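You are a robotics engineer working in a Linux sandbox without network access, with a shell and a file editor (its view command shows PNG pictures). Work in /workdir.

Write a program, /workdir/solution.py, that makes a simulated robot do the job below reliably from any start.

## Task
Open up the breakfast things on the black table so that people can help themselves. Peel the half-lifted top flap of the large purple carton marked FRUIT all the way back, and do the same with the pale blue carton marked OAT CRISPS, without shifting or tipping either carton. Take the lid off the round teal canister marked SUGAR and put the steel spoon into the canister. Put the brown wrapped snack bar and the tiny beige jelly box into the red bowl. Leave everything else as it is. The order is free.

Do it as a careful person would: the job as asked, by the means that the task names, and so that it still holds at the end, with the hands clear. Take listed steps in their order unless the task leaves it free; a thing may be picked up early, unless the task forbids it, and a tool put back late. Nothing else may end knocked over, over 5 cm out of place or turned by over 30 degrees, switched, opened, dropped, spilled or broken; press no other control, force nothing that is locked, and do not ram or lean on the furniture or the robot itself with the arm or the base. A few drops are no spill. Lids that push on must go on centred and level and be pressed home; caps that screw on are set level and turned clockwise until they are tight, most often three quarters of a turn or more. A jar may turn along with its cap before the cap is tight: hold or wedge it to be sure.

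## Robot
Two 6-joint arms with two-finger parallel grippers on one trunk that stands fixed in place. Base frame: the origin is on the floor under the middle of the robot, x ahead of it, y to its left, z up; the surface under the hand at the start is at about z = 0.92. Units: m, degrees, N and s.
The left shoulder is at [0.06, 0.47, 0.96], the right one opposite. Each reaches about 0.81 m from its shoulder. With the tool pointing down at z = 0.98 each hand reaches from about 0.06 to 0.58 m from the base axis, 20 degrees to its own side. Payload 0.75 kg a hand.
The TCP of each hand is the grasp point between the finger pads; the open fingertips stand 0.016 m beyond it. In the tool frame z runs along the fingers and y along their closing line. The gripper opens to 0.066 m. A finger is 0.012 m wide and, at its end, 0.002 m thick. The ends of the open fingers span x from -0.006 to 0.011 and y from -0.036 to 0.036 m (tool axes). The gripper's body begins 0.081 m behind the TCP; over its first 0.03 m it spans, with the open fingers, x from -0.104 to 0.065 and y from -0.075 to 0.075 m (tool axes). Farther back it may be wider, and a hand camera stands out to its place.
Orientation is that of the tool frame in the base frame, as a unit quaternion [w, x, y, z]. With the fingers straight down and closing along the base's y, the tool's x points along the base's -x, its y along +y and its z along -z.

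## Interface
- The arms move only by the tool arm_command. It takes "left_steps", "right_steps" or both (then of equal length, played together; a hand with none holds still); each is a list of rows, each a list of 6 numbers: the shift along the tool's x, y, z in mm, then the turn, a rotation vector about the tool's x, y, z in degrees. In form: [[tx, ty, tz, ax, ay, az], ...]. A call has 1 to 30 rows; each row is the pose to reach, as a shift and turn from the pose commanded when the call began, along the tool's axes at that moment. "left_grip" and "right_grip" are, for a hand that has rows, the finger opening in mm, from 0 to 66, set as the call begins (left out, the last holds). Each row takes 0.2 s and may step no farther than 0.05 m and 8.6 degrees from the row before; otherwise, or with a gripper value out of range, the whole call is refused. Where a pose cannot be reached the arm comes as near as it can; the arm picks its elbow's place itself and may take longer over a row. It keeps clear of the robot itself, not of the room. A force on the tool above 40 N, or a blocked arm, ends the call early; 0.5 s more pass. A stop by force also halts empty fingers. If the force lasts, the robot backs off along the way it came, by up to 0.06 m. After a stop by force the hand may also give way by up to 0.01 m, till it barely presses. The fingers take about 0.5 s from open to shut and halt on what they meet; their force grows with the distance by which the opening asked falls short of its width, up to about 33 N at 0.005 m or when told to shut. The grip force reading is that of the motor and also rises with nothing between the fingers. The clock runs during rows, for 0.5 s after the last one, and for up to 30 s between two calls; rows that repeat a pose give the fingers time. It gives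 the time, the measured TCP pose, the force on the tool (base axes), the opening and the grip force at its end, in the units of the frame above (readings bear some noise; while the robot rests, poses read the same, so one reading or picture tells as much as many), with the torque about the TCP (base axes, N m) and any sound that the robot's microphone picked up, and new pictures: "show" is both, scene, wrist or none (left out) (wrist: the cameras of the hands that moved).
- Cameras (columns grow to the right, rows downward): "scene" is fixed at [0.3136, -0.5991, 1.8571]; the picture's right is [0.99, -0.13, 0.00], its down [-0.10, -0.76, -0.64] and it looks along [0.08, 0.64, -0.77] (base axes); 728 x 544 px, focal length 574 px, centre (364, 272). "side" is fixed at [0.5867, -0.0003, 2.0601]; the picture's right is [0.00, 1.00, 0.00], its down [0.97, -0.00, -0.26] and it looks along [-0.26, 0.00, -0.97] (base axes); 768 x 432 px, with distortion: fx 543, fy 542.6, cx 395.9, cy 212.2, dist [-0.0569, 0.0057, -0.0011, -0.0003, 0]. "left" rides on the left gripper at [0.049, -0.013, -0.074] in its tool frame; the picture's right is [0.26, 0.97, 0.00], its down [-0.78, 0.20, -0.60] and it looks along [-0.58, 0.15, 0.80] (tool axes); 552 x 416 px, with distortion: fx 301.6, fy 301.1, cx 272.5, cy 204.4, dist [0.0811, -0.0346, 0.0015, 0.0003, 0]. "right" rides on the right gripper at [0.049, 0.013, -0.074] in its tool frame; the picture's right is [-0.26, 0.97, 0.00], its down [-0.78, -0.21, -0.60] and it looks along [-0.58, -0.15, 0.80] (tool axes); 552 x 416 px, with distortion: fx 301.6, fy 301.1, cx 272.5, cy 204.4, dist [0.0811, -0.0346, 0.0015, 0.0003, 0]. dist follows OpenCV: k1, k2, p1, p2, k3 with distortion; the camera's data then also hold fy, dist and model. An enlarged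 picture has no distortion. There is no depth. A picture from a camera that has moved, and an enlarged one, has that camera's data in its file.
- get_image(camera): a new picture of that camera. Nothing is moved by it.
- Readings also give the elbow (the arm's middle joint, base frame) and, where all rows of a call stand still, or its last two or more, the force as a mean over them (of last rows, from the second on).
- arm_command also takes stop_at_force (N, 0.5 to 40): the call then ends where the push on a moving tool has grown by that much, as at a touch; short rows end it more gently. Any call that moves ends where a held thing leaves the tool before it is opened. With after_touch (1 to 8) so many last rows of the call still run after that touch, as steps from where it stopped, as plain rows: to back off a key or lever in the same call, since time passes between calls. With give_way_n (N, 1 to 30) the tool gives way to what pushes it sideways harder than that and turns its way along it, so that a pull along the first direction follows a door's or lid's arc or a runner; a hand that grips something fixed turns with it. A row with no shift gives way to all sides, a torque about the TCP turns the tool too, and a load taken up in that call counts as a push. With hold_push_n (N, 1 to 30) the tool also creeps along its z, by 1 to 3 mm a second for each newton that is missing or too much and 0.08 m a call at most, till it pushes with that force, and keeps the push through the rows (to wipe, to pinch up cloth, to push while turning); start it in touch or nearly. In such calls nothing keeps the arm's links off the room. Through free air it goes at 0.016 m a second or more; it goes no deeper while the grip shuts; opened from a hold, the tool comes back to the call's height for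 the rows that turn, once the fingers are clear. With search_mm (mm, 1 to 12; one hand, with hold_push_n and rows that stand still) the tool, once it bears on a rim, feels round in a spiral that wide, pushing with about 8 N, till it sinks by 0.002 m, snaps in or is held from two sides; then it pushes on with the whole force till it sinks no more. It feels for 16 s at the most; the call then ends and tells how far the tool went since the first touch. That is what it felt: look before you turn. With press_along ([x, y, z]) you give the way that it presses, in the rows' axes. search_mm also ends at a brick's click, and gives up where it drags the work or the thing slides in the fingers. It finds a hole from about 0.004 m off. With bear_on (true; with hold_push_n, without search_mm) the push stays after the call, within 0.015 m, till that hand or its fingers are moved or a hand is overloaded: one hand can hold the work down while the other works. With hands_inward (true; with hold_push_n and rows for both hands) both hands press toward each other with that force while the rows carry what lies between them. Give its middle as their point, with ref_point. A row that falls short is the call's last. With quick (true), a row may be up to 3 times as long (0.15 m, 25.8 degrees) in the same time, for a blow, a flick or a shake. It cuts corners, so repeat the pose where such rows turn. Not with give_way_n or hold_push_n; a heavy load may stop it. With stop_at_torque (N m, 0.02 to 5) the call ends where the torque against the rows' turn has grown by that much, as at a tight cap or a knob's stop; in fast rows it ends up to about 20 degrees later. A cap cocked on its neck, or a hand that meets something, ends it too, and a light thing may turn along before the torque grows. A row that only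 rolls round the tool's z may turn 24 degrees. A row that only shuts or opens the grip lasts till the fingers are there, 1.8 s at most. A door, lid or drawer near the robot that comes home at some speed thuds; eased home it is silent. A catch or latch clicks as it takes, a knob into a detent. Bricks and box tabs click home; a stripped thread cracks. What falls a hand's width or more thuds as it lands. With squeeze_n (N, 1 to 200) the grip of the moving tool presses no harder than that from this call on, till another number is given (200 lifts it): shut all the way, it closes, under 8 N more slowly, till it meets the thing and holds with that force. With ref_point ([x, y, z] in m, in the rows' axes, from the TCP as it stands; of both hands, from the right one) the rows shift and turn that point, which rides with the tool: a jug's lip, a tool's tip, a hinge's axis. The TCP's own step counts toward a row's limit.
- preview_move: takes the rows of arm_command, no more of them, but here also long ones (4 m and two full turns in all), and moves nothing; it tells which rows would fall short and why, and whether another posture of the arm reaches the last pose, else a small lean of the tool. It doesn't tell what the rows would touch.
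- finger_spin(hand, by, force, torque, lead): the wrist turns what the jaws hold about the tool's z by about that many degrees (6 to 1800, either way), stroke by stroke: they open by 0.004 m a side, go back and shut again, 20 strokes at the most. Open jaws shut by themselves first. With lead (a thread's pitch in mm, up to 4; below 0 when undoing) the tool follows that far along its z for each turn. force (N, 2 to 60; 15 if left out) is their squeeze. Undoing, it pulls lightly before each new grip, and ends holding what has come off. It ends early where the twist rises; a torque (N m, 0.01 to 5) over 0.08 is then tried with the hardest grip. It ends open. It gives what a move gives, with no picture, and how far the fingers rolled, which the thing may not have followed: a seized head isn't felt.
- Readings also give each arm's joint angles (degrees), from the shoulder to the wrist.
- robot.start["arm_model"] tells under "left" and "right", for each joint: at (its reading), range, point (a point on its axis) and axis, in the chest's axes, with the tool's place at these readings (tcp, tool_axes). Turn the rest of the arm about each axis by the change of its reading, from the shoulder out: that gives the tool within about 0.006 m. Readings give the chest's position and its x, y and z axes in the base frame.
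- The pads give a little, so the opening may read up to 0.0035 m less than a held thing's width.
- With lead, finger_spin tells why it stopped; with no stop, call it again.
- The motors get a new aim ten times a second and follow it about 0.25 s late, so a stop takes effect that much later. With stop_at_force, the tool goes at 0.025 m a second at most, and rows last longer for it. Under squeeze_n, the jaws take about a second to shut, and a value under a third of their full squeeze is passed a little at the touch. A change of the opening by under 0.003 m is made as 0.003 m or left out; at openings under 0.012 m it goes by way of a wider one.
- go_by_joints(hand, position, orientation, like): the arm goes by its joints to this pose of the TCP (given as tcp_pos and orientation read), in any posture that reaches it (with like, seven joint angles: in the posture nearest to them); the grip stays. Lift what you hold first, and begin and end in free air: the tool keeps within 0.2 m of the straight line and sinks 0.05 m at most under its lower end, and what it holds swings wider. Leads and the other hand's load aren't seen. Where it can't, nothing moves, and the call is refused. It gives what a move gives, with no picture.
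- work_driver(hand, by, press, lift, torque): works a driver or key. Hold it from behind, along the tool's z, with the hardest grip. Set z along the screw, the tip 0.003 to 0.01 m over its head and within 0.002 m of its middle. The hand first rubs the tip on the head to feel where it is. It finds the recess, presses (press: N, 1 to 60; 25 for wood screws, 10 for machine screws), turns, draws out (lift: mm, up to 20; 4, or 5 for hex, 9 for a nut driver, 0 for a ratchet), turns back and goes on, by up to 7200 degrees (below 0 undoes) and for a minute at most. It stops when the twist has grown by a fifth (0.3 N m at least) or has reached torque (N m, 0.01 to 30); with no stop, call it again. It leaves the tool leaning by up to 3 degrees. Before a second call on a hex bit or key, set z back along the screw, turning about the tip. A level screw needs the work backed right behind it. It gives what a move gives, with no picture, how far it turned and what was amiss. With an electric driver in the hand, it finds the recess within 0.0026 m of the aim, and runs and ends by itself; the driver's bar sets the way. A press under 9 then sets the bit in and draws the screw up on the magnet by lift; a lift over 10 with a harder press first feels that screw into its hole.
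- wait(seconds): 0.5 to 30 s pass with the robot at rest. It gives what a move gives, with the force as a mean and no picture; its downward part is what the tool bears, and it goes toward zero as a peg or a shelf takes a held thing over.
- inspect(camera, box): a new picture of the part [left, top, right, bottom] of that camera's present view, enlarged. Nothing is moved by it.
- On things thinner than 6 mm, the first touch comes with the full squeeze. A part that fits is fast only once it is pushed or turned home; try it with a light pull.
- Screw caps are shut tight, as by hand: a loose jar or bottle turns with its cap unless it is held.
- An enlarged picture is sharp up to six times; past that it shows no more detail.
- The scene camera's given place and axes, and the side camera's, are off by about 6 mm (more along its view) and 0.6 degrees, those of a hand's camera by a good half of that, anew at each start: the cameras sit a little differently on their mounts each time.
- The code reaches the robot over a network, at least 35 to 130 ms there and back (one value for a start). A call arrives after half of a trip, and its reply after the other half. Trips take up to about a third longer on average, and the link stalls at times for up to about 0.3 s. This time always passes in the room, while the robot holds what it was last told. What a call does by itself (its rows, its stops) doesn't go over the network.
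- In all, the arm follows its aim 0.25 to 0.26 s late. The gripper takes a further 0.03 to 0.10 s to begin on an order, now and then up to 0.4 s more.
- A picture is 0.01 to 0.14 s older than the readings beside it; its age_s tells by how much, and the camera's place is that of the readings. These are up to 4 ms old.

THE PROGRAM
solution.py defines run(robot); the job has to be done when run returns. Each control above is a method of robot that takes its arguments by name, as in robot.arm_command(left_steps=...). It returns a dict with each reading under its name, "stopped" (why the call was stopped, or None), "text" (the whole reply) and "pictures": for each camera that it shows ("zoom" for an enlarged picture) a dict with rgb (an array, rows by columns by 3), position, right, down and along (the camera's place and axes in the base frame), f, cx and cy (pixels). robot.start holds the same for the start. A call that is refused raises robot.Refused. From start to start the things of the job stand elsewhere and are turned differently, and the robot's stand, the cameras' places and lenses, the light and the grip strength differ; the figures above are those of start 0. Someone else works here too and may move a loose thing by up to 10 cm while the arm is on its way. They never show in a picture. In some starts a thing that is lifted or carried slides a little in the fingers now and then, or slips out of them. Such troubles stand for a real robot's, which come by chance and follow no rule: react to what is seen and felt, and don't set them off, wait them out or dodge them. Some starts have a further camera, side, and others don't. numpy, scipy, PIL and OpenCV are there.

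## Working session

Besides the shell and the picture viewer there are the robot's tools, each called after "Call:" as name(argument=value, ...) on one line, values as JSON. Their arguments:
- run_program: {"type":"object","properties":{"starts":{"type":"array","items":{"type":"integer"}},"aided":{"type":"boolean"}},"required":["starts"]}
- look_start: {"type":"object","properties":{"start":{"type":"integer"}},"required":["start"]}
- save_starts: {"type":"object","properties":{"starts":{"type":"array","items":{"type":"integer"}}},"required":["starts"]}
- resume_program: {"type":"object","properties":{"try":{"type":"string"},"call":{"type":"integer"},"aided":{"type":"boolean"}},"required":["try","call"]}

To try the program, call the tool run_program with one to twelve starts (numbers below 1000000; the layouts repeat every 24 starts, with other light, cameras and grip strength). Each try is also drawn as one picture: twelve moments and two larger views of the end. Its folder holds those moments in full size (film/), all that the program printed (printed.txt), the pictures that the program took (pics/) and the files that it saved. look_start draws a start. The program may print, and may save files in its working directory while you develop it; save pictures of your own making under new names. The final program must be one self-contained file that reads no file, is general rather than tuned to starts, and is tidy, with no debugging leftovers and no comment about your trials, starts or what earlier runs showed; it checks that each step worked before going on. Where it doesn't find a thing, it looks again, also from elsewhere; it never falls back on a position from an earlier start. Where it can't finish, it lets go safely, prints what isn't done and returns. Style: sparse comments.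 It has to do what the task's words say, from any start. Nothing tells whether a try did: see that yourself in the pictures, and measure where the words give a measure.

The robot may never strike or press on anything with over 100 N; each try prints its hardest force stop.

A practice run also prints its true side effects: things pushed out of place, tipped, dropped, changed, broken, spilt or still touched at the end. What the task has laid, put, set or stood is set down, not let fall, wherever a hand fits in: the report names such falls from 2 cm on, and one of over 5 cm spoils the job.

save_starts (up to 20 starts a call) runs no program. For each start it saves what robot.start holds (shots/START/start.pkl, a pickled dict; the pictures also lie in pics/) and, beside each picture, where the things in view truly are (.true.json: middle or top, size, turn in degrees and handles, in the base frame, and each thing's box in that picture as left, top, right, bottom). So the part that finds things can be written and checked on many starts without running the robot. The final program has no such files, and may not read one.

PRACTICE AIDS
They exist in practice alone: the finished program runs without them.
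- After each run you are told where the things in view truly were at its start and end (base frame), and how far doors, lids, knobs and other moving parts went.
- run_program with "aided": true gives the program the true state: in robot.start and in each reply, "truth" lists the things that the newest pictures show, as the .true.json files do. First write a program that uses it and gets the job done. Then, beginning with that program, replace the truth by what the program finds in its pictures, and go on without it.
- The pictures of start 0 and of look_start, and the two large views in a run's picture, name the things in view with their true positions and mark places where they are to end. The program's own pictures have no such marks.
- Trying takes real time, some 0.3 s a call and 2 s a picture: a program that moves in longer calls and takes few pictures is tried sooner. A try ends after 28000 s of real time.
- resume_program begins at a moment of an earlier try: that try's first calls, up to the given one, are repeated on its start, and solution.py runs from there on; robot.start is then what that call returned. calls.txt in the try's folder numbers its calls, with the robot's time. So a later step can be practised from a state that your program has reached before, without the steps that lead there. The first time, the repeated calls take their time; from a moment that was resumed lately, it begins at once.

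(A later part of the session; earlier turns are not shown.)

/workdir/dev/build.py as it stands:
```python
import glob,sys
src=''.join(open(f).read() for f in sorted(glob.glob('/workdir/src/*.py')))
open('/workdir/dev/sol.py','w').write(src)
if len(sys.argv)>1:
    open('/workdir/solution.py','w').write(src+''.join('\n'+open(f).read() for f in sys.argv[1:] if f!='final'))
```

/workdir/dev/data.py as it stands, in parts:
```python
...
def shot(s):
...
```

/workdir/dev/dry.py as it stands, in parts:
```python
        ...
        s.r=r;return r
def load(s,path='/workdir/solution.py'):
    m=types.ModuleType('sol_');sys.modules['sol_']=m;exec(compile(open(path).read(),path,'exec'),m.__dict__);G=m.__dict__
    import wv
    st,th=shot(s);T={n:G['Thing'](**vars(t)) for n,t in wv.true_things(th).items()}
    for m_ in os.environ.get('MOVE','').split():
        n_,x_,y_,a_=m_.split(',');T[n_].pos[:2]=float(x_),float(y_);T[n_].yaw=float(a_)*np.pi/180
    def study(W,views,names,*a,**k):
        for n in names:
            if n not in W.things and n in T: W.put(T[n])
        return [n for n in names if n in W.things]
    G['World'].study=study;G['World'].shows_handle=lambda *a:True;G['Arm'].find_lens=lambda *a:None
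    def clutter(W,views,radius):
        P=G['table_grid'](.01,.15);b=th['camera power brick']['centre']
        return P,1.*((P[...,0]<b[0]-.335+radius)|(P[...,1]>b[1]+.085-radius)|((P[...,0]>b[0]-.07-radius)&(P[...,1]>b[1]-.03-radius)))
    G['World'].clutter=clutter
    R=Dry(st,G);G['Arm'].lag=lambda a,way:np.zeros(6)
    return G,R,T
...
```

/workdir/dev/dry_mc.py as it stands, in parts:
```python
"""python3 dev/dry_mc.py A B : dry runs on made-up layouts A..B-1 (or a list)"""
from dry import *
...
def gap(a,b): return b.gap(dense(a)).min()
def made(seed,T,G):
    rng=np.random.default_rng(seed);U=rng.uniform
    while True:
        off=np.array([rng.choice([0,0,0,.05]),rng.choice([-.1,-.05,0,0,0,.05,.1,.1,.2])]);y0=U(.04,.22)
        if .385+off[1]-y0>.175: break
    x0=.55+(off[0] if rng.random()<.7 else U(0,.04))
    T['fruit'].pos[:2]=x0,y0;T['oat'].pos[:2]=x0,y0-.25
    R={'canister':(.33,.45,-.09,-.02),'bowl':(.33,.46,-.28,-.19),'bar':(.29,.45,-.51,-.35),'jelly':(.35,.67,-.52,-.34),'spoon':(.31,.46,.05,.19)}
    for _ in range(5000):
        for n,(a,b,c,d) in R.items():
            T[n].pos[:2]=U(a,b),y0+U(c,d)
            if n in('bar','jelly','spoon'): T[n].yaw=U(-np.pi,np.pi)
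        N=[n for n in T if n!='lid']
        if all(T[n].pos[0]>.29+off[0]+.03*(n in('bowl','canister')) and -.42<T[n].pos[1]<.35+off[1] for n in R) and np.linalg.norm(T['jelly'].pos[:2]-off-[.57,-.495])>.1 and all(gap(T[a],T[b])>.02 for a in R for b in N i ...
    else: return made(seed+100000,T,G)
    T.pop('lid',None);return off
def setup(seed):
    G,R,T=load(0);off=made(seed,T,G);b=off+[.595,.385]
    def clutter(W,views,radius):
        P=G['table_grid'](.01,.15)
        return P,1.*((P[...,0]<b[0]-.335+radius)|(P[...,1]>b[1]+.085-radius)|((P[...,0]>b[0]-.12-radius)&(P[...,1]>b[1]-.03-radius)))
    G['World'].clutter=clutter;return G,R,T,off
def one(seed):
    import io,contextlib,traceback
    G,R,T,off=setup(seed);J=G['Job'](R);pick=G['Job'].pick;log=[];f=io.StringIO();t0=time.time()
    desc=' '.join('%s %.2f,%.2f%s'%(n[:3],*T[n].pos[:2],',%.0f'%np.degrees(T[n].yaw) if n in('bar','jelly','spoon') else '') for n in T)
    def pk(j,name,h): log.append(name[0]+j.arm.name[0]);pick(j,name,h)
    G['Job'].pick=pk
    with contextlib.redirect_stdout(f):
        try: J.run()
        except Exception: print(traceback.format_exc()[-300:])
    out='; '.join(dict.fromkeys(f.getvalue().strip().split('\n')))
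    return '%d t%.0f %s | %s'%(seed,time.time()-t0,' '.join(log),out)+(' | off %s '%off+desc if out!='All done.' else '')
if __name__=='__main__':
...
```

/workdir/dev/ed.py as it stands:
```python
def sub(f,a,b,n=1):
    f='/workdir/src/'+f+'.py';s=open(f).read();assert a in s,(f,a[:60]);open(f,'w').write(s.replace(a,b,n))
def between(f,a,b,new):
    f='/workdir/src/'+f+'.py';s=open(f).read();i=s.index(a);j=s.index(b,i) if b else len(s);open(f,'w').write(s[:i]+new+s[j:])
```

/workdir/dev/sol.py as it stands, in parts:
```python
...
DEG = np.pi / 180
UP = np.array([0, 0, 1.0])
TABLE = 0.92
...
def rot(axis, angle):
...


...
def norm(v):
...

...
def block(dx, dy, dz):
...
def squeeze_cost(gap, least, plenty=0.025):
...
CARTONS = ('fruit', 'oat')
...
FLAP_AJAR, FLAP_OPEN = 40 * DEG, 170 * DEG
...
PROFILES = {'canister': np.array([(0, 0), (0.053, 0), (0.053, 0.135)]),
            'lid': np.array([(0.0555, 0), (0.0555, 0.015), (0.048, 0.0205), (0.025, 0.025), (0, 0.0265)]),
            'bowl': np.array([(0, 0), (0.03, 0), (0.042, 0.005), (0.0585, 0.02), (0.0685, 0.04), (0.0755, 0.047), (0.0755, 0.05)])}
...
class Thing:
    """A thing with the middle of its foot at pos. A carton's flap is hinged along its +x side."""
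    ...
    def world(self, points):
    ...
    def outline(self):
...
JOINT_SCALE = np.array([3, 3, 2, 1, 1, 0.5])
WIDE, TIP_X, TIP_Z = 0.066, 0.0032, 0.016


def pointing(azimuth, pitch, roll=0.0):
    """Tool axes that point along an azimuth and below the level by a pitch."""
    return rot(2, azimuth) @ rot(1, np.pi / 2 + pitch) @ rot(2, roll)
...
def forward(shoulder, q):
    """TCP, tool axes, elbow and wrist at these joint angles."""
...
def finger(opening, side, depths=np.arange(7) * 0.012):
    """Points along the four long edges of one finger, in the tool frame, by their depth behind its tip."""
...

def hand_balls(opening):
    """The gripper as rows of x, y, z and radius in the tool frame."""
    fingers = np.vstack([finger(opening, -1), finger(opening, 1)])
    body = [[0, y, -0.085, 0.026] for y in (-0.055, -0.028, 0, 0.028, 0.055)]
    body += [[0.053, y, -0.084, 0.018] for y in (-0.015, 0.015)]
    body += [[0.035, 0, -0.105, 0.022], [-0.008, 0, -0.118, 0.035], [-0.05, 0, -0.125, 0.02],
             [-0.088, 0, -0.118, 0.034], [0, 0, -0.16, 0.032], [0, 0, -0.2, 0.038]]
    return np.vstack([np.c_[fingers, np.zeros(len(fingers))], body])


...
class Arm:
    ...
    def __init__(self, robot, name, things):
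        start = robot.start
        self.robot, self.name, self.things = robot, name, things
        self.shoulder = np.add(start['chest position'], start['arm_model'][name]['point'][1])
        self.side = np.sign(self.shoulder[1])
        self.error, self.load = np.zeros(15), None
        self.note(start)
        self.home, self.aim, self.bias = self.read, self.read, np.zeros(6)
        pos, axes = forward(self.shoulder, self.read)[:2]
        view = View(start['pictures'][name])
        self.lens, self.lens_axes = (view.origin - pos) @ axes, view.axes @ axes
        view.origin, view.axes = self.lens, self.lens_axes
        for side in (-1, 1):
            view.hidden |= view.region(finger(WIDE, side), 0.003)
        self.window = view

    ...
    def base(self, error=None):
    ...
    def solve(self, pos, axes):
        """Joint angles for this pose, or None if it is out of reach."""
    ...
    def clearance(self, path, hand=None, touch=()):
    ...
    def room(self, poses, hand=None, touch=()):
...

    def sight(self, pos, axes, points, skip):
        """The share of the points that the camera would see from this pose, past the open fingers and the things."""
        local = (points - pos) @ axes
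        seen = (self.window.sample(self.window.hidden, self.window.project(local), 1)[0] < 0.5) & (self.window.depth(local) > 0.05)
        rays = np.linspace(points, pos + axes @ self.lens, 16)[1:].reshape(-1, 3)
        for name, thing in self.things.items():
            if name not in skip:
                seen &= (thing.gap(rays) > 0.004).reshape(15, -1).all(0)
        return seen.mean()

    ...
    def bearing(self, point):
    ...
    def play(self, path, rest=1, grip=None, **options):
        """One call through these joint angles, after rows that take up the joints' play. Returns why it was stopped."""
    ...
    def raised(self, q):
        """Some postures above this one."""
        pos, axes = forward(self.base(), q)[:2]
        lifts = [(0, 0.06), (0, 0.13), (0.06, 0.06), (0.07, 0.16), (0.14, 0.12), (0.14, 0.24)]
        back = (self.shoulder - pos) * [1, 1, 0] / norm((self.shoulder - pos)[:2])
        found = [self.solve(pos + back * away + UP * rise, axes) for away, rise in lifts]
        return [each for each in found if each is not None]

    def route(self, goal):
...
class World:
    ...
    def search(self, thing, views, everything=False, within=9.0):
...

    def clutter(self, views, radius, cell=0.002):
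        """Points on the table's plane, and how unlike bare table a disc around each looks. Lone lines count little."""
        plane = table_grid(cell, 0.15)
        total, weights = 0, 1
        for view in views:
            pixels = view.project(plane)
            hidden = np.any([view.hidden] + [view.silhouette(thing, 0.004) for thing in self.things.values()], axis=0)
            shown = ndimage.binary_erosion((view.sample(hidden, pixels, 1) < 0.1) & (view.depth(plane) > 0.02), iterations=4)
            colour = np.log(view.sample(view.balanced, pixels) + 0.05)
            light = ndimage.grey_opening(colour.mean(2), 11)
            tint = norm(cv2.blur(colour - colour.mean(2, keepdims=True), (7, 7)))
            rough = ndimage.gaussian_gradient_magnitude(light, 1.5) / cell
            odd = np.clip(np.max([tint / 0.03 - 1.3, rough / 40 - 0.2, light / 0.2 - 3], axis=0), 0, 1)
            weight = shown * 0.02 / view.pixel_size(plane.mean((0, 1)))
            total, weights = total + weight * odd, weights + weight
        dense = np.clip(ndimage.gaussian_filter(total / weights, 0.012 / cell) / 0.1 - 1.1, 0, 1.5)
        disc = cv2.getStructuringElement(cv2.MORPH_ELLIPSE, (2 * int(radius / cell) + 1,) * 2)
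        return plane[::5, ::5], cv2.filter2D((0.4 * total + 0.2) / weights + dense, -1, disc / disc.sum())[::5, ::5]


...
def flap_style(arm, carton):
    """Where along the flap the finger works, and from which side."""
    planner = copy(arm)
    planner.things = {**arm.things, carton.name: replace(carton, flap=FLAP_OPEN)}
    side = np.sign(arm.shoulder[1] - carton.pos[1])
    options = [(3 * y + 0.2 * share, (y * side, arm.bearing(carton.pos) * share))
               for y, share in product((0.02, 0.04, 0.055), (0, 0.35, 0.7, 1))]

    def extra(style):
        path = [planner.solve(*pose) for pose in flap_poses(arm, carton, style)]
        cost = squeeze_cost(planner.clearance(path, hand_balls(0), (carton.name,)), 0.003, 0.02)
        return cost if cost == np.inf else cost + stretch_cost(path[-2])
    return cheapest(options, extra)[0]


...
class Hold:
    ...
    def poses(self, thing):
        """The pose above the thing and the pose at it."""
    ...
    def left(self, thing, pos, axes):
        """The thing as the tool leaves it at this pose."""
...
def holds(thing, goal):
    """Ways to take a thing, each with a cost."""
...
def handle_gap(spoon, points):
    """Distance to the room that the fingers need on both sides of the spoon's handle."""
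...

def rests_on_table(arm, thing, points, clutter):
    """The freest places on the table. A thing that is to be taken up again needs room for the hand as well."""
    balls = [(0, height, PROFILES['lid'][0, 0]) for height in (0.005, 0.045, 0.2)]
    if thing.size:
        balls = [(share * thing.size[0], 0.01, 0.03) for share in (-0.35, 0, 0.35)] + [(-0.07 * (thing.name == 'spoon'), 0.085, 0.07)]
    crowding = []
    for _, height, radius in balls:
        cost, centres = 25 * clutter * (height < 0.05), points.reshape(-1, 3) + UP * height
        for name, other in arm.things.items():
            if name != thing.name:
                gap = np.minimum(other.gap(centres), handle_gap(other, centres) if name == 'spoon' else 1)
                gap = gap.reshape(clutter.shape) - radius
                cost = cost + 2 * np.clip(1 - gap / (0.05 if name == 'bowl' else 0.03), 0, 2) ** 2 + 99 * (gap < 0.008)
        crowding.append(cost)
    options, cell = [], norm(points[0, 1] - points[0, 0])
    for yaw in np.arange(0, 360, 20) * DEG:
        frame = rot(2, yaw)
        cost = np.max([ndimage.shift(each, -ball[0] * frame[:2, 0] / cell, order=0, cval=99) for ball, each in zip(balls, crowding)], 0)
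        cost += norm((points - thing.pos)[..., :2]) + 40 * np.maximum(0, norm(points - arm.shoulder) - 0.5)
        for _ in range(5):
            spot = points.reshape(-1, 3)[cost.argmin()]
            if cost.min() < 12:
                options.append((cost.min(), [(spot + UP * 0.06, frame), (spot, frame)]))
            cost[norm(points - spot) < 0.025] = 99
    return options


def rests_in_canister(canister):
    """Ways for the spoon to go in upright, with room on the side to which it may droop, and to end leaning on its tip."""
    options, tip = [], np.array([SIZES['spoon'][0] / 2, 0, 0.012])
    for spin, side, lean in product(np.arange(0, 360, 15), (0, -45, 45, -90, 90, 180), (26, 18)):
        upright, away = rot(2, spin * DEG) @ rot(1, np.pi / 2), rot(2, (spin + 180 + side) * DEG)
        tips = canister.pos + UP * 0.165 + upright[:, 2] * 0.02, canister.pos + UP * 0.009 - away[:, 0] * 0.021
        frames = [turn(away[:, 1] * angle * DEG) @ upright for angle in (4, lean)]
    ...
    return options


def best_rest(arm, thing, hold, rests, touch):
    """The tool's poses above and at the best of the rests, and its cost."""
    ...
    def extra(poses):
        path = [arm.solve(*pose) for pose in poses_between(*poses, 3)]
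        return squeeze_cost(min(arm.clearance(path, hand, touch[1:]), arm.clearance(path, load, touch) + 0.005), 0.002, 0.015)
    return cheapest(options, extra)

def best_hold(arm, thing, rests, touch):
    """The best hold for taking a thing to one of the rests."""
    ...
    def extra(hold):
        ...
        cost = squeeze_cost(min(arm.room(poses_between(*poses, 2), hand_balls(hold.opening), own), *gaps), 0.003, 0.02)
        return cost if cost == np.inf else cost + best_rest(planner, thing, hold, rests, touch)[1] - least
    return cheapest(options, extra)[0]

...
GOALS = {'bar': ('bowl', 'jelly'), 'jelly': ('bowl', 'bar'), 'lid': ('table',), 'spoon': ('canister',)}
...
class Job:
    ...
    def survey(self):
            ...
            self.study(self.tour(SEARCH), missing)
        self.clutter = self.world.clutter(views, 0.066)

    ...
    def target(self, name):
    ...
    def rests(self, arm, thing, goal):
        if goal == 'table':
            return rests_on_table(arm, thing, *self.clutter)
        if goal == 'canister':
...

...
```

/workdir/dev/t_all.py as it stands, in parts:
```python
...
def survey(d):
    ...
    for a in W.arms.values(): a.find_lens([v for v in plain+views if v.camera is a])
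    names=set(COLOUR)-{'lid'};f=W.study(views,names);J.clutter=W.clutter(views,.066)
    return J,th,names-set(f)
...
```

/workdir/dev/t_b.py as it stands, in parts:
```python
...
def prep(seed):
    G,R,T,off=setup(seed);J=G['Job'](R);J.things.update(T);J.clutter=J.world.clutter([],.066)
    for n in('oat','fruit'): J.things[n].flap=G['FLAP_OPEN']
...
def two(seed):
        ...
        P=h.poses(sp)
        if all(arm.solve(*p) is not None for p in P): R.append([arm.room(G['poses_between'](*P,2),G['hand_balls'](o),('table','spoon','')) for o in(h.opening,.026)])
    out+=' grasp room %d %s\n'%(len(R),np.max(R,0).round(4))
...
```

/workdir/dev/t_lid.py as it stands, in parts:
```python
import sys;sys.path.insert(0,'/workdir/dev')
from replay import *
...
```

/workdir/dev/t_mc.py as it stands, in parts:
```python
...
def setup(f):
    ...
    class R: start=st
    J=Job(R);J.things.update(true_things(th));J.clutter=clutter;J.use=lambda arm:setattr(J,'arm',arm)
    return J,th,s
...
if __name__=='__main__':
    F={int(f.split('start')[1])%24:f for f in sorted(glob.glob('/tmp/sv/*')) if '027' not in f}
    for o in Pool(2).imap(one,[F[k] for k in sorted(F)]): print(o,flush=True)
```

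```bash
cd /workdir; export OMP_NUM_THREADS=1; rm -rf dev/src_v3; cp -r src dev/src_v3; python3 - <<'E'
import sys;sys.path.insert(0,'/workdir/dev')
from ed import *
sub('g_world','''    def clutter(self, views, radius, cell=0.002):
        """Points on the table's plane, and how unlike bare table a disc around each looks. Lone lines count little."""''',
'''    def clutter(self, views, cell=0.002):
        """Points on the table's plane, and how unlike bare table it looks at each. Lone lines count little."""''')
sub('g_world','''        disc = cv2.getStructuringElement(cv2.MORPH_ELLIPSE, (2 * int(radius / cell) + 1,) * 2)
        return plane[::5, ::5], cv2.filter2D((0.4 * total + 0.2) / weights + dense, -1, disc / disc.sum())[::5, ::5]''',
'''        return plane[::5, ::5], cv2.blur((0.4 * total + 0.2) / weights + dense, (5, 5))[::5, ::5]''')
sub('i_job','self.world.clutter(views, 0.066)','self.world.clutter(views)')
between('h_plan','def rests_on_table','def rests_in_canister','''def rests_on_table(arm, thing, goal, points, clutter):
    """The freest places on the table. A thing that is to go on to another goal has to be easy to take from there."""
    balls = [(0, height, PROFILES['lid'][0, 0]) for height in (0.005, 0.045, 0.2)]
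    if thing.size:
        balls = [(share * thing.size[0], 0.01, 0.03) for share in (-0.35, 0, 0.35)] + [(-0.06 * (thing.name == 'spoon'), 0.085, 0.055)]
    crowding, cell = [], norm(points[0, 1] - points[0, 0])
    for _, height, radius in balls:
        disc = np.hypot(*np.mgrid[-7:8, -7:8]) * cell < radius + 0.011
        cost, centres = ndimage.correlate(clutter, 25 * disc / disc.sum()) * (height < 0.05), points.reshape(-1, 3) + UP * height
        for name, other in arm.things.items():
            if name != thing.name:
                gap = np.minimum(other.gap(centres), handle_gap(other, centres) if name == 'spoon' else 1)
                gap = gap.reshape(clutter.shape) - radius
                cost = cost + 2 * np.clip(1 - gap / (0.05 if name == 'bowl' else 0.03), 0, 2) ** 2 + 99 * (gap < 0.008)
        crowding.append(cost)
    options, easy = [], sorted(holds(thing, goal), key=lambda option: option[0])[:12]

    def handy(laid):
        return any(arm.room(hold.poses(laid), hand_balls(hold.opening), ('table', thing.name)) > 0.007 for _, hold in easy)

    for yaw in np.arange(0, 360, 20) * DEG:
        frame = rot(2, yaw)
        cost = np.max([ndimage.shift(each, -ball[0] * frame[:2, 0] / cell, order=0, cval=99) for ball, each in zip(balls, crowding)], 0)
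        cost += norm((points - thing.pos)[..., :2]) + 40 * np.maximum(0, norm(points - arm.shoulder) - 0.5)
        for _ in range(5):
            spot = points.reshape(-1, 3)[cost.argmin()]
            if cost.min() < 12 and (goal == 'table' or handy(replace(thing, pos=spot, yaw=yaw))):
                options.append((cost.min(), [(spot + UP * 0.06, frame), (spot, frame)]))
            cost[norm(points - spot) < 0.025] = 99
    return options


''')
sub('i_job','rests_on_table(arm, thing, *self.clutter)','rests_on_table(arm, thing, GOALS[thing.name][0], *self.clutter)')
sub('h_plan','''    options = [(3 * y + 0.2 * share, (y * side, arm.bearing(carton.pos) * share))
               for y, share in product((0.02, 0.04, 0.055), (0, 0.35, 0.7, 1))]
''','''    options = [(3 * y + 0.2 * share + (y > 0.06), (y * side, arm.bearing(carton.pos) * share))
               for y, share in product((0.02, 0.04, 0.055, carton.size[1] * 0.38), (0, 0.35, 0.55, 0.7, 1))]
''')
sub('f_arm','''        """Some postures above this one."""''','''        """Some postures above and beside this one."""''')
sub('f_arm','''        return [each for each in found if each is not None]
''','''        found += [self.solve(*forward(self.base(), q + np.array([aside, -12, 0, 0, 0, 0]) * DEG)[:2]) for aside in (-10, 0, 10)]
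        return [each for each in found if each is not None]
''')
E
cd dev; python3 - <<'E'
s=open('dry.py').read()
a=s.index('    def clutter(W');b=s.index("    G['World'].clutter")
s=s[:a]+"    clutter=lambda W,views:fake_clutter(G,th['camera power brick']['centre'])\n"+s[b:]
s=s.replace("def load(s,","""def fake_clutter(G,b):
    from scipy import ndimage
    P=G['table_grid'](.01,.15);x,y=P[...,0]-b[0],P[...,1]-b[1]
    return P,.01+ndimage.gaussian_filter(1.9*((x<-.33)|(y>.08))+1.2*((abs(x)<.065)&(abs(y)<.03))+.3*((abs(x+.11)<.01)&(y>0)),.7)
def load(s,""")
open('dry.py','w').write(s)
s=open('dry_mc.py').read()
a=s.index('    def clutter(W');b=s.index("    G['World'].clutter")
s=s[:a]+"    clutter=lambda W,views:fake_clutter(G,b)\n"+s[b:]
open('dry_mc.py','w').write(s)
E
sed -i 's/clutter(views,.066)/clutter(views)/;s/clutter(\[\],.066)/clutter([])/' t_all.py t_b.py t_lid.py; cd ..; python3 dev/build.py final; cd dev; timeout 560 python3 dry_mc.py 13,19,20,29,44,48,53,55,72,80,94,96,111,136,149,156,157,183,194 | cut -c1-260
```

```text
13 t24 br jr ll sl sl | All done.
19 t15 br jr ll sl | All done.
20 t26 br ll sl | Setback: neither arm can get at the jelly; Not done: jelly box into the bowl. | off [0.05 0.  ] fru 0.60,0.12 oat 0.60,-0.13 can 0.40,0.04 bow 0.45,-0.14 bar 0.37,-0.33,-51 jel 0.64,-0.24,40 spo 0.35,0.19,-12
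29 t24 br jr ll sl sl | All done.
44 t14 br jr ll sl | All done.
48 t26 br jr ll sl | All done.
53 t7 br jr ll sl | All done.
55 t13 br jr ll sl | All done.
72 t12 br jr ll sl | All done.
80 t44 br jr ll sl sl | All done.
94 t13 br jr ll sl | All done.
96 t17 br jr ll sl sl | All done.
111 t63 br jr ll sl sl | All done.
136 t14 br jr ll sl | All done.
149 t24 br jr ll sl sl | All done.
156 t12 br jr ll sl | All done.
157 t23 br jr ll sl sl | All done.
183 t9 br jr ll sl | All done.
194 t8 br jr ll sl | All done.
```

```bash
cd /workdir/dev; export OMP_NUM_THREADS=1; python3 - <<'E'
from data import shot
import numpy as np
D={}
for s in range(24):
    st,th=shot(s);b=np.array(th['camera power brick']['centre'])-[.595,.385,.935]
    for n,t in th.items():
        if not any(k in n for k in('pastry','oat','lid','spoon','bar','bowl','jelly','canister','drawer')): D.setdefault(n,(np.round(t['centre']-b,3).tolist(),{k:v for k,v in t.items() if k not in('centre','box','name')}))
for n in D: print(n,D[n])
E
```

```text
sponge ([0.57, -0.495, 0.936], {'corners': [[0.603, -0.538, 0.923], [0.597, -0.448, 0.923], [0.537, -0.452, 0.923], [0.543, -0.542, 0.937]], 'top_z': 0.952})
raisin box ([0.347, -0.788, 0.987], {'size': [0.098, 0.036, 0.135], 'yaw': 0.0, 'tilt': 0, 'foot_top_z': [0.92, 1.055]})
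camera power brick ([0.595, 0.385, 0.935], {'size': [0.05, 0.118, 0.03], 'yaw': -90.0, 'tilt': 0, 'foot_top_z': [0.92, 0.95]})
shortbread box ([0.583, -0.675, 0.957], {'size': [0.15, 0.045, 0.075], 'yaw': -87.0, 'tilt': 0, 'foot_top_z': [0.92, 0.995]})
can of soup ([0.478, -0.79, 0.975], {'size': [0.075, 0.075, 0.11], 'yaw': -70.0, 'tilt': 0, 'foot_top_z': [0.92, 1.03]})
rice cake box ([0.365, -0.916, 1.005], {'size': [0.125, 0.05, 0.17], 'yaw': -96.0, 'tilt': 0, 'foot_top_z': [0.92, 1.09]})
camera mains cord ([0.416, 0.474, 0.761], {'corners': [[0.524, 0.485, 0.931], [0.302, 0.594, 0.638], [0.302, 0.594, 0.638], [0.524, 0.485, 0.931]], 'top_z': 0.931})
can of vegetables ([0.52, -0.925, 0.961], {'size': [0.068, 0.068, 0.082], 'yaw': -90.0, 'tilt': 0, 'foot_top_z': [0.92, 1.002]})
```

```bash
cd /workdir/dev; export OMP_NUM_THREADS=1; python3 - <<'E'
s=open('dry_mc.py').read()
s=s.replace("def made(seed","""OTHERS={'sponge':(.57,-.495,.06,.09,.032),'raisin':(.347,-.788,.098,.036,.135),'brick':(.595,.385,.118,.05,.03),'short':(.583,-.675,.045,.15,.075),'soup':(.478,-.79,.075,.075,.11),'rice':(.365,-.916,.05,.125,.17)}
def others(G,off): return {n:G['Thing']('x',np.array([x+off[0],y+off[1],.92]),size=s) for n,(x,y,*s) in OTHERS.items()}
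def made(seed""")
s=s.replace("np.linalg.norm(T['jelly'].pos[:2]-off-[.57,-.495])>.1 and","all(np.linalg.norm(T[n].pos-o.pos)>(.1 if k=='sponge' else .17) for n in('bar','jelly') for k,o in others(G,off).items()) and")
s=s.replace("    G['Job'].pick=pk\n","""    G['Job'].pick=pk;play=G['Arm'].play;O=others(G,off);low={}
    def pl(a,path,*x,**k):
        P,r=(np.concatenate(p) for p in zip(*(a.balls(q) for q in path)))
        for n,o in O.items(): low[n]=min(low.get(n,1),(o.gap(P)-r).min())
        return play(a,path,*x,**k)
    G['Arm'].play=pl
""")
s=s.replace("    return '%d t%.0f","    out+=''.join(' NEAR %s %.0f'%(n,g*1e3) for n,g in low.items() if g<.008)\n    return '%d t%.0f")
open('dry_mc.py','w').write(s)
E
python3 dry_mc.py 300 540 > /tmp/mc2.txt 2>&1; echo finished
```

```text
Still running in the background as job /tmp/bash_jobs.1000/ce32ea358c85 (pid 15321).
```

```bash
sleep 420; wc -l /tmp/mc2.txt; grep -v "| All done.$" /tmp/mc2.txt | cut -c1-300; grep "| All done.$" /tmp/mc2.txt | cut -d' ' -f3- | sort | uniq -c | sort -rn
```

```text
212 /tmp/mc2.txt
301 t9 br jr ll sl | All done. NEAR brick -0 | off [0. 0.] fru 0.55,0.08 oat 0.55,-0.17 can 0.41,0.05 bow 0.41,-0.14 bar 0.43,-0.41,-57 jel 0.64,-0.41,-38 spo 0.40,0.24,-136
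318 t24 br ll sl | Setback: neither arm can get at the jelly; Not done: jelly box into the bowl. | off [0.  0.2] fru 0.55,0.18 oat 0.55,-0.07 can 0.41,0.13 bow 0.40,-0.03 bar 0.30,-0.27,16 jel 0.60,-0.18,55 spo 0.41,0.28,157
331 t11 br jr ll sl | All done. NEAR brick -3 | off [0. 0.] fru 0.55,0.10 oat 0.55,-0.15 can 0.43,0.07 bow 0.40,-0.12 bar 0.36,-0.29,44 jel 0.56,-0.32,-59 spo 0.45,0.28,-146
338 t10 br jr ll sl | All done. NEAR brick 5 | off [0.  0.1] fru 0.55,0.21 oat 0.55,-0.04 can 0.37,0.16 bow 0.33,-0.00 bar 0.34,-0.14,152 jel 0.50,-0.28,40 spo 0.37,0.36,-149
339 t33 br jr ll sl sl | All done. NEAR brick 3 | off [0. 0.] fru 0.58,0.20 oat 0.58,-0.05 can 0.39,0.17 bow 0.36,-0.07 bar 0.39,-0.26,20 jel 0.55,-0.30,-159 spo 0.36,0.31,150
349 t19 br jr ll sl | All done. NEAR brick 4 | off [0.05 0.  ] fru 0.56,0.14 oat 0.56,-0.11 can 0.38,0.12 bow 0.40,-0.09 bar 0.43,-0.25,-107 jel 0.40,-0.37,158 spo 0.43,0.33,89
372 t46 br jr ll sl sl | All done. NEAR brick -11 | off [0.  0.1] fru 0.55,0.16 oat 0.55,-0.09 can 0.44,0.09 bow 0.39,-0.10 bar 0.30,-0.22,-153 jel 0.52,-0.28,-10 spo 0.46,0.33,167
434 t19 br jr ll sl | All done. NEAR brick 2 | off [0.05 0.  ] fru 0.60,0.16 oat 0.60,-0.09 can 0.40,0.08 bow 0.43,-0.08 bar 0.35,-0.27,-144 jel 0.38,-0.34,-93 spo 0.43,0.27,-100
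460 t31 br jr ll sl sl | All done. NEAR brick -13 | off [0.05 0.05] fru 0.60,0.13 oat 0.60,-0.12 can 0.39,0.10 bow 0.45,-0.09 bar 0.44,-0.30,-57 jel 0.47,-0.22,135 spo 0.46,0.22,172
481 t11 br jr ll | Setback: neither arm can get at the spoon; Not done: spoon into the canister. | off [0.  0.1] fru 0.55,0.16 oat 0.55,-0.09 can 0.36,0.12 bow 0.36,-0.08 bar 0.40,-0.29,81 jel 0.52,-0.25,-45 spo 0.40,0.21,164
487 t27 br ll sl | Setback: neither arm can get at the jelly; Not done: jelly box into the bowl. | off [0. 0.] fru 0.57,0.08 oat 0.57,-0.17 can 0.42,0.00 bow 0.40,-0.19 bar 0.44,-0.33,64 jel 0.62,-0.27,-119 spo 0.42,0.27,161
    196 br jr ll sl | All done.
      5 br jr ll sl sl | All done.
```

```bash
cd /workdir/dev; export OMP_NUM_THREADS=1; sleep 120; tail -n +213 /tmp/mc2.txt | grep -v "| All done.$" | cut -c1-300; pgrep -f dry_mc | wc -l; rm -rf /tmp/sv; cd ..; python3 dev/build.py; cd dev; cat lensdata.py | head -20; python3 t_all.py > /tmp/all.txt 2>&1; echo done
```

```text
523 t25 br jr ll sl | All done. NEAR brick 2 | off [0. 0.] fru 0.55,0.15 oat 0.55,-0.10 can 0.34,0.10 bow 0.33,-0.11 bar 0.37,-0.28,-147 jel 0.55,-0.25,-7 spo 0.38,0.29,-98
3
import sys,json,glob;sys.path.insert(0,'/workdir/dev')
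from wv import *
def pic(p):
    d=json.load(open(p[:-4]+'.json'));d['rgb']=cv2.imread(p)[...,::-1];return d
def cases():
    seen={}
    for d in sorted(glob.glob('/workdir/runs/0*_start*')):
        if int(d.split('/')[-1][:3])<14: continue
        if all(len(glob.glob(d+f'/pics/*_{h}.png'))>=5 for h in('left','right')): seen[int(d.split('start')[1])]=d
    return [(d,h) for s,d in sorted(seen.items()) for h in('left','right')]
def load(d,h,n=4):
    P=sorted(glob.glob(d+f'/pics/*_{h}.png'),key=lambda p:int(p.split('/')[-1].split('_')[0]))
    s=int(d.split('start')[1]);st=dict(shot(s%24)[0]);st['pictures']={**st['pictures'],h:{**st['pictures'][h]}}
    p0=pic(P[0])
    for k in('f','fy','cx','cy','dist'): st['pictures'][h][k]=p0[k]
    class R: start=st
    return Arm(R,h,{}),[View(pic(p)) for p in P[:n]]
if __name__=='__main__':
    C=cases();print(len(C))
    for d,h in C[::16]:
Still running in the background as job /tmp/bash_jobs.1000/a403a5b41e4a (pid 15674).
```

```bash
wc -l /tmp/all.txt; grep -c NO /tmp/all.txt; python3 - <<'E'
import re
for l in open('/tmp/all.txt'):
    m=re.search(r'e\s*(\d+) .*c\s*([\d.]+) br\s*(-?\d+) ed\s*(-?\d+),\s*(-?\d+) sp\s*(-?\d+)',l)
    if not m: print(l.strip());continue
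    e,c,br,e1,e2,sp=map(float,m.groups())
    if 'NO' in l or '{' in l or e>9 or c>3 or br<35 or e1<75 or e2<70 or sp<15: print(l.strip())
E
```

```text
83 /tmp/all.txt
0
039/144   e 4 0.41,0.40 c 3.7 br 70 ed150, 70 sp 18
027/72   {'jelly', 'spoon'} e168 0.43,0.40 c 4.7 br 50 ed170, 70 sp 22
038/120   e 4 0.44,0.39 c 4.6 br 40 ed180, 80 sp 17
022/24    e 3 0.38,0.41 c 5.4 br100 ed120, 60 sp 20
016/0     e 4 0.41,0.40 c 5.1 br 70 ed150, 70 sp 18
022/25    e 4 0.49,0.40 c 1.5 br 20 ed230,170 sp 18
020/7    {'jelly'} e 4 0.36,0.24 c 0.4 br158 ed100,230 sp 37
039/133   e 5 0.48,0.30 c 2.1 br 27 ed220,170 sp 10
028/109   e 6 0.48,0.30 c 2.1 br 27 ed220,170 sp 10
021/13    e 7 0.48,0.30 c 2.1 br 27 ed220,170 sp 10
039/137   e 5 0.54,0.34 c 1.6 br 28 ed230,180 sp 13
022/44    e19 0.47,0.35 c 0.6 br 73 ed210,220 sp 31
022/23   {'spoon'} e 3 0.36,0.28 c 0.5 br120 ed100, 90 sp 26
```

```bash
cd /workdir/dev; export OMP_NUM_THREADS=1; cat > t_via.py <<'E'
"""real clutter maps: where does a spoon go by way of the table, and how near are brick and edges?"""
from t_mc import *
def two(f):
    J,th,s=setup(f);rng=np.random.default_rng(s);out=[];b=np.array(th['camera power brick']['centre']);brick=Thing('x',np.r_[b[:2],TABLE],size=(.118,.05,.03))
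    for n in CARTONS: J.things[n].flap=FLAP_OPEN
    for n in('bar','jelly'): J.things.pop(n)
    lid=J.target('lid');arm=J.arms['left'];hold=best_hold(arm,lid,J.rests(arm,lid,'table'),('table',));J.things['canister'].covered=False
    way,c=best_rest(arm,lid,hold,J.rests(arm,lid,'table'),('table',));J.things['lid']=replace(hold.left(lid,*way[1]),inside='')
    t0=J.things['spoon']
    def near(poses,hand):
        P,r=(np.concatenate(p) for p in zip(*(arm.balls(arm.solve(*q),hand) for q in poses)));return (brick.gap(P)-r).min()*1e3
    for _ in range(2):
        for _ in range(900):
            a=rng.uniform(0,7);t=replace(t0,pos=t0.pos+rng.uniform(.03,.1)*np.array([np.cos(a),np.sin(a),0]),yaw=rng.uniform(140,200)*DEG);P=t.world(np.linspace([-.095,0,.01],[.095,0,.01],20))
            if t.pos[0]>b[0]-.335+.06 and t.pos[1]<b[1]+.04 and min(o.gap(P).min() for n,o in J.things.items() if n!='spoon')>.03 and J.things['canister'].gap(P).min()<.06: break
        else: continue
        J.things['spoon']=t;R=J.rests(arm,t,'table');h=best_hold(arm,t,R,('table',))
        if not h: out.append('NONE(%d)'%len(R));continue
        pl=copy(arm);pl.things={n:o for n,o in J.things.items() if n!='spoon'};way,c=best_rest(pl,t,h,R,('table',));u=J.things['spoon']=h.left(t,*way[1]);O=u.outline()
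        h2=best_hold(arm,u,J.rests(arm,u,'canister'),('canister',))
        out.append('%.2f,%.2f,%.0f c%.1f br%.0f/%.0f/%s ed%.0f,%.0f'%(*u.pos[:2],u.yaw/DEG,c,brick.gap(O).min()*1e3,near(way,hand_balls(.038)),'%.0f'%near(h2.poses(u),hand_balls(.038)) if h2 else 'NO2',(O[:,0].min()-b[0]+.335)*1e3,(b[1]+.085-O[:,1].max())*1e3))
    return 'L%d '%s+' | '.join(out)
F={int(f.split('start')[1])%24:f for f in sorted(glob.glob('/tmp/sv/*')) if '027' not in f}
for o in Pool(2).imap(two,[F[k] for k in sorted(F)]): print(o,flush=True)
E
timeout 575 python3 t_via.py
```

```text
L0 0.34,0.35,100 c2.9 br187/135/132 ed49,27 | 0.34,0.35,100 c2.9 br187/135/132 ed49,27
L1 
L2 0.36,0.29,60 c0.7 br155/72/256 ed48,196 | 0.36,0.29,60 c0.7 br155/72/256 ed48,196
L3 0.36,0.25,40 c5.5 br115/26/220 ed24,155 | 0.36,0.25,40 c5.5 br115/26/220 ed24,155
L4 0.39,0.26,180 c3.9 br108/157/94 ed36,190 | 0.47,0.28,-80 c2.5 br73/28/34 ed188,96
L5 0.40,0.42,20 c0.9 br48/-25/156 ed50,107 | 0.40,0.42,20 c0.9 br48/-25/156 ed50,107
L6 0.44,0.46,-140 c1.1 br71/24/34 ed55,45 | 0.44,0.46,40 c1.1 br71/23/145 ed54,45
L7 0.47,0.30,120 c1.0 br76/44/70 ed155,86 | 0.47,0.30,120 c1.0 br76/44/70 ed155,86
L8 0.40,0.39,-40 c0.8 br122/72/138 ed64,115 | 0.40,0.39,-40 c0.8 br122/72/138 ed64,115
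L9 0.39,0.46,40 c0.9 br83/-4/190 ed54,145 | 0.39,0.46,40 c0.9 br83/-3/190 ed54,145
L10 0.51,0.34,60 c1.0 br36/-25/121 ed198,146 | 0.51,0.34,60 c1.0 br36/-25/121 ed198,146
L11 0.43,0.18,160 c3.6 br170/179/114 ed31,197 | 0.43,0.18,160 c3.6 br170/179/114 ed31,197
L12 
L13 0.34,0.32,100 c1.1 br187/135/149 ed49,57 | 0.34,0.32,100 c1.1 br187/133/149 ed49,57
L14 0.47,0.22,-140 c2.0 br53/139/57 ed85,135 | 0.47,0.22,-140 c2.0 br53/139/57 ed85,135
L15 0.34,0.43,80 c1.1 br165/113/176 ed58,47 | 0.45,0.17,-80 c1.0 br219/153/164 ed168,306
L16 0.35,0.11,-120 c1.9 br218/301/160 ed35,276 | 0.35,0.11,-120 c1.9 br218/301/160 ed35,276
L17 0.42,0.21,-160 c6.9 br181/242/155 ed21,273 | 0.42,0.21,-160 c6.9 br181/242/155 ed21,273
L18 0.40,0.23,-160 c2.4 br105/173/87 ed51,203 | 0.40,0.23,-160 c2.3 br105/173/87 ed51,203
L19 
L20 0.39,0.44,20 c0.9 br57/-24/158 ed40,87 | 0.39,0.44,20 c0.9 br57/-25/158 ed40,87
L21 0.45,0.20,160 c3.8 br144/152/101 ed51,177 | 0.44,0.23,180 c3.8 br91/149/80 ed36,170
L22 0.39,0.27,180 c2.7 br99/154/87 ed36,180 | 0.33,0.14,-100 c2.3 br225/283/160 ed39,236
L23 0.39,0.17,180 c4.3 br99/154/87 ed36,180 | 0.39,0.17,180 c4.3 br99/154/87 ed36,180
```

```bash
cd /workdir/dev; export OMP_NUM_THREADS=1; cat > t_dense.py <<'E'
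from t_all import *
F=sorted(glob.glob('/tmp/sv/*'));ims=[];cov=[]
for f in F:
    if '027' in f: continue
    things,(P,C),err,miss=pickle.load(open(f,'rb'));s=int(f.split('start')[1]);st,th=shot(s%24);b=np.array(th['camera power brick']['centre'])
    d=abs(P-b);on=(d[...,0]<.055)&(d[...,1]<.022);sp=(abs(P-b+[.025,.88,0])[...,:2]<[.028,.04]).all(-1)
    bare=(P[...,0]>b[0]-.31)&(P[...,0]<.72)&(P[...,1]<b[1]+.06)&(P[...,1]>b[1]-.8)&((d[...,0]>.14)|(d[...,1]>.06))
    cov.append([(C[m]>t).mean() for t in(.3,.5,.8) for m in(on,sp,bare)])
    if s>=133:
        im=cv2.applyColorMap(np.uint8(np.clip(C/1.5,0,1)*255),cv2.COLORMAP_VIRIDIS);im[C>.5]=(0,0,255);im=cv2.resize(im,None,fx=2.8,fy=2.8,interpolation=0)
        px=lambda p:np.int32((p[...,:2]-P[0,0,:2])[...,::-1]*280)
        for t in [*things.values(),Thing('x',b,size=(.118,.05,.03))]: cv2.polylines(im,[cv2.convexHull(px(t.outline() if t.name!='x' else t.world(block(*t.size))))],True,(255,255,255),1)
        ims.append(im)
print(np.percentile(cov,[0,10,50,90,100],axis=0).round(2))
cv2.imwrite('/workdir/view/m.png',np.vstack([np.hstack(ims[i:i+3]) for i in range(0,9,3)]))
E
python3 t_dense.py
```

```text
[[0.52 1.   0.04 0.45 1.   0.03 0.36 1.   0.02]
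 [0.93 1.   0.06 0.89 1.   0.04 0.82 1.   0.03]
 [1.   1.   0.09 1.   1.   0.07 1.   1.   0.05]
 [1.   1.   0.17 1.   1.   0.14 1.   1.   0.1 ]
 [1.   1.   0.34 1.   1.   0.31 1.   1.   0.27]]
```

View /workdir/view/m.png

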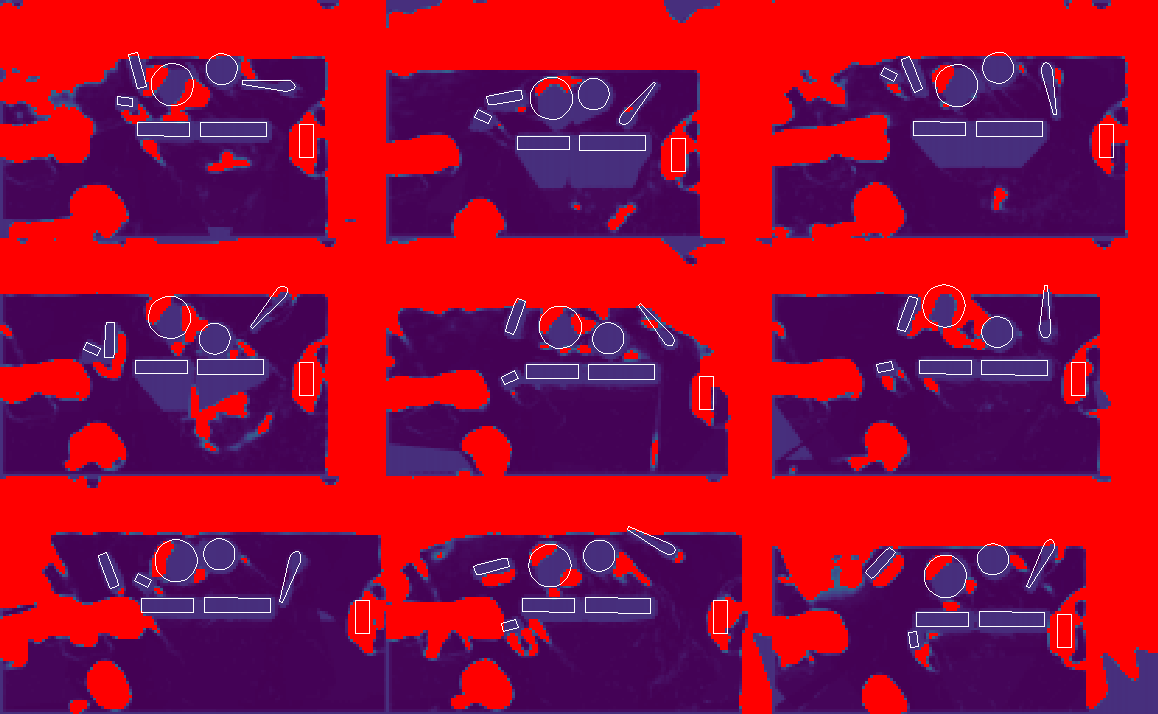

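```bash
cd /workdir; export OMP_NUM_THREADS=1; python3 - <<'E'
import sys;sys.path.insert(0,'/workdir/dev')
from ed import *
sub('f_arm','self.error, self.load = np.zeros(15), None','self.error, self.load, self.clutter = np.zeros(15), None, np.zeros((0, 2))')
sub('f_arm','''    def sight(self''','''    def dip(self, pos, axes):
        """How far the gripper's body comes down into the height of a low thing, over cluttered parts of the table."""
        centres = BODY[:, :3] @ axes.T + pos
        dips = [(TABLE + 0.037 + radius - centre[2], centre[:2], radius) for centre, radius in zip(centres, BODY[:, 3])]
        return max((dip for dip, centre, radius in dips if dip > 0 and (norm(self.clutter - centre) < radius).any()), default=0)

    def sight(self''')
between('e_kinematics','def hand_balls',None,'''def hand_balls(opening):
    """The gripper as rows of x, y, z and radius in the tool frame."""
    fingers = np.vstack([finger(opening, -1), finger(opening, 1)])
    return np.vstack([np.c_[fingers, np.zeros(len(fingers))], BODY])
''')
sub('e_kinematics','''WIDE, TIP_X, TIP_Z = 0.066, 0.0032, 0.016
''','''WIDE, TIP_X, TIP_Z = 0.066, 0.0032, 0.016
BODY = np.array([[0, y, -0.085, 0.026] for y in (-0.055, -0.028, 0, 0.028, 0.055)] + [[0.053, y, -0.084, 0.018] for y in (-0.015, 0.015)]
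                + [[0.035, 0, -0.105, 0.022], [-0.008, 0, -0.118, 0.035], [-0.05, 0, -0.125, 0.02],
                   [-0.088, 0, -0.118, 0.034], [0, 0, -0.16, 0.032], [0, 0, -0.2, 0.038]])
''')
sub('i_job','''        self.clutter = self.world.clutter(views)
''','''        self.clutter = points, clutter = self.world.clutter(views)
        for arm in self.arms.values():
            arm.clutter = points[clutter > 0.5, :2]
''')
sub('h_plan','''        return squeeze_cost(min(arm.clearance(path, hand, touch[1:]), arm.clearance(path, load, touch) + 0.005), 0.002, 0.015)
''','''        gap = min(arm.clearance(path, hand, touch[1:]), arm.clearance(path, load, touch) + 0.005)
        return squeeze_cost(gap, 0.002, 0.015) + 80 * arm.dip(*poses[1])
''')
sub('h_plan','''        return cost if cost == np.inf else cost + best_rest(planner, thing, hold, rests, touch)[1] - least
''','''        return cost if cost == np.inf else cost + 80 * arm.dip(*poses[1]) + best_rest(planner, thing, hold, rests, touch)[1] - least
''')
E
python3 dev/build.py final; cd dev; sed -i 's/J.clutter=clutter;J.use/J.clutter=clutter;[setattr(a,"clutter",clutter[0][clutter[1]>.5,:2]) for a in J.arms.values()];J.use/' t_mc.py; cat > t_f.py <<'E'
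from dry_mc import *
from dataclasses import replace
def two(a):
    seed,name=a.split(':');G,R,T,off=setup(int(seed));J=G['Job'](R);J.things.update(T);arm=J.arms[G['HANDS'][name]];t=T[name];out=a
    if name=='spoon':
        J.things['canister'].covered=False;J.things['fruit'].flap=G['FLAP_OPEN']
    H=G['holds'](t,'table')
    for dx in(0,-.015,.015,-.04):
        if dx==-.04 and name=='jelly': continue
        for m in(.028,.016):
            best=(-1,0);n=0
            for c,h in H:
                h=replace(h,point=h.point+[dx,0,0]);P=h.poses(t)
                if all(arm.solve(*p) is not None for p in P):
                    r=arm.room(G['poses_between'](*P,2),G['hand_balls'](min(.066,h.width+m)),('table',name,''));best=max(best,(round(r*1e3,1),round(c,1)));n+=r>.003
            out+=' | dx%.0f m%.0f %s/%s n%d'%(dx*1e3,m*1e3,*best,n)
    return out
from multiprocessing import Pool
for o in Pool(2).imap(two,sys.argv[1:]): print(o,flush=True)
E
python3 t_f.py 20:jelly 318:jelly 487:jelly 481:spoon
```

```text
20:jelly | dx0 m28 2.1/4.9 n0 | dx0 m16 2.1/4.9 n0 | dx-15 m28 11.4/3.9 n8 | dx-15 m16 11.4/3.9 n13 | dx15 m28 -1/0 n0 | dx15 m16 -1/0 n0
318:jelly | dx0 m28 2.1/4.9 n0 | dx0 m16 2.1/4.9 n0 | dx-15 m28 13.6/1.7 n25 | dx-15 m16 13.6/1.7 n37 | dx15 m28 -1/0 n0 | dx15 m16 -1/0 n0
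487:jelly | dx0 m28 0.1/2.1 n0 | dx0 m16 3.5/1.7 n2 | dx-15 m28 0.1/2.1 n0 | dx-15 m16 2.0/2.3 n0 | dx15 m28 12.9/1.3 n28 | dx15 m16 12.9/1.3 n59
481:spoon | dx0 m28 8.0/1.1 n2 | dx0 m16 8.0/1.1 n2 | dx-15 m28 -0.2/1.0 n0 | dx-15 m16 -0.2/1.0 n0 | dx15 m28 18.2/1.1 n6 | dx15 m16 18.2/1.1 n6 | dx-40 m28 -1/0 n0 | dx-40 m16 -1/0 n0
```

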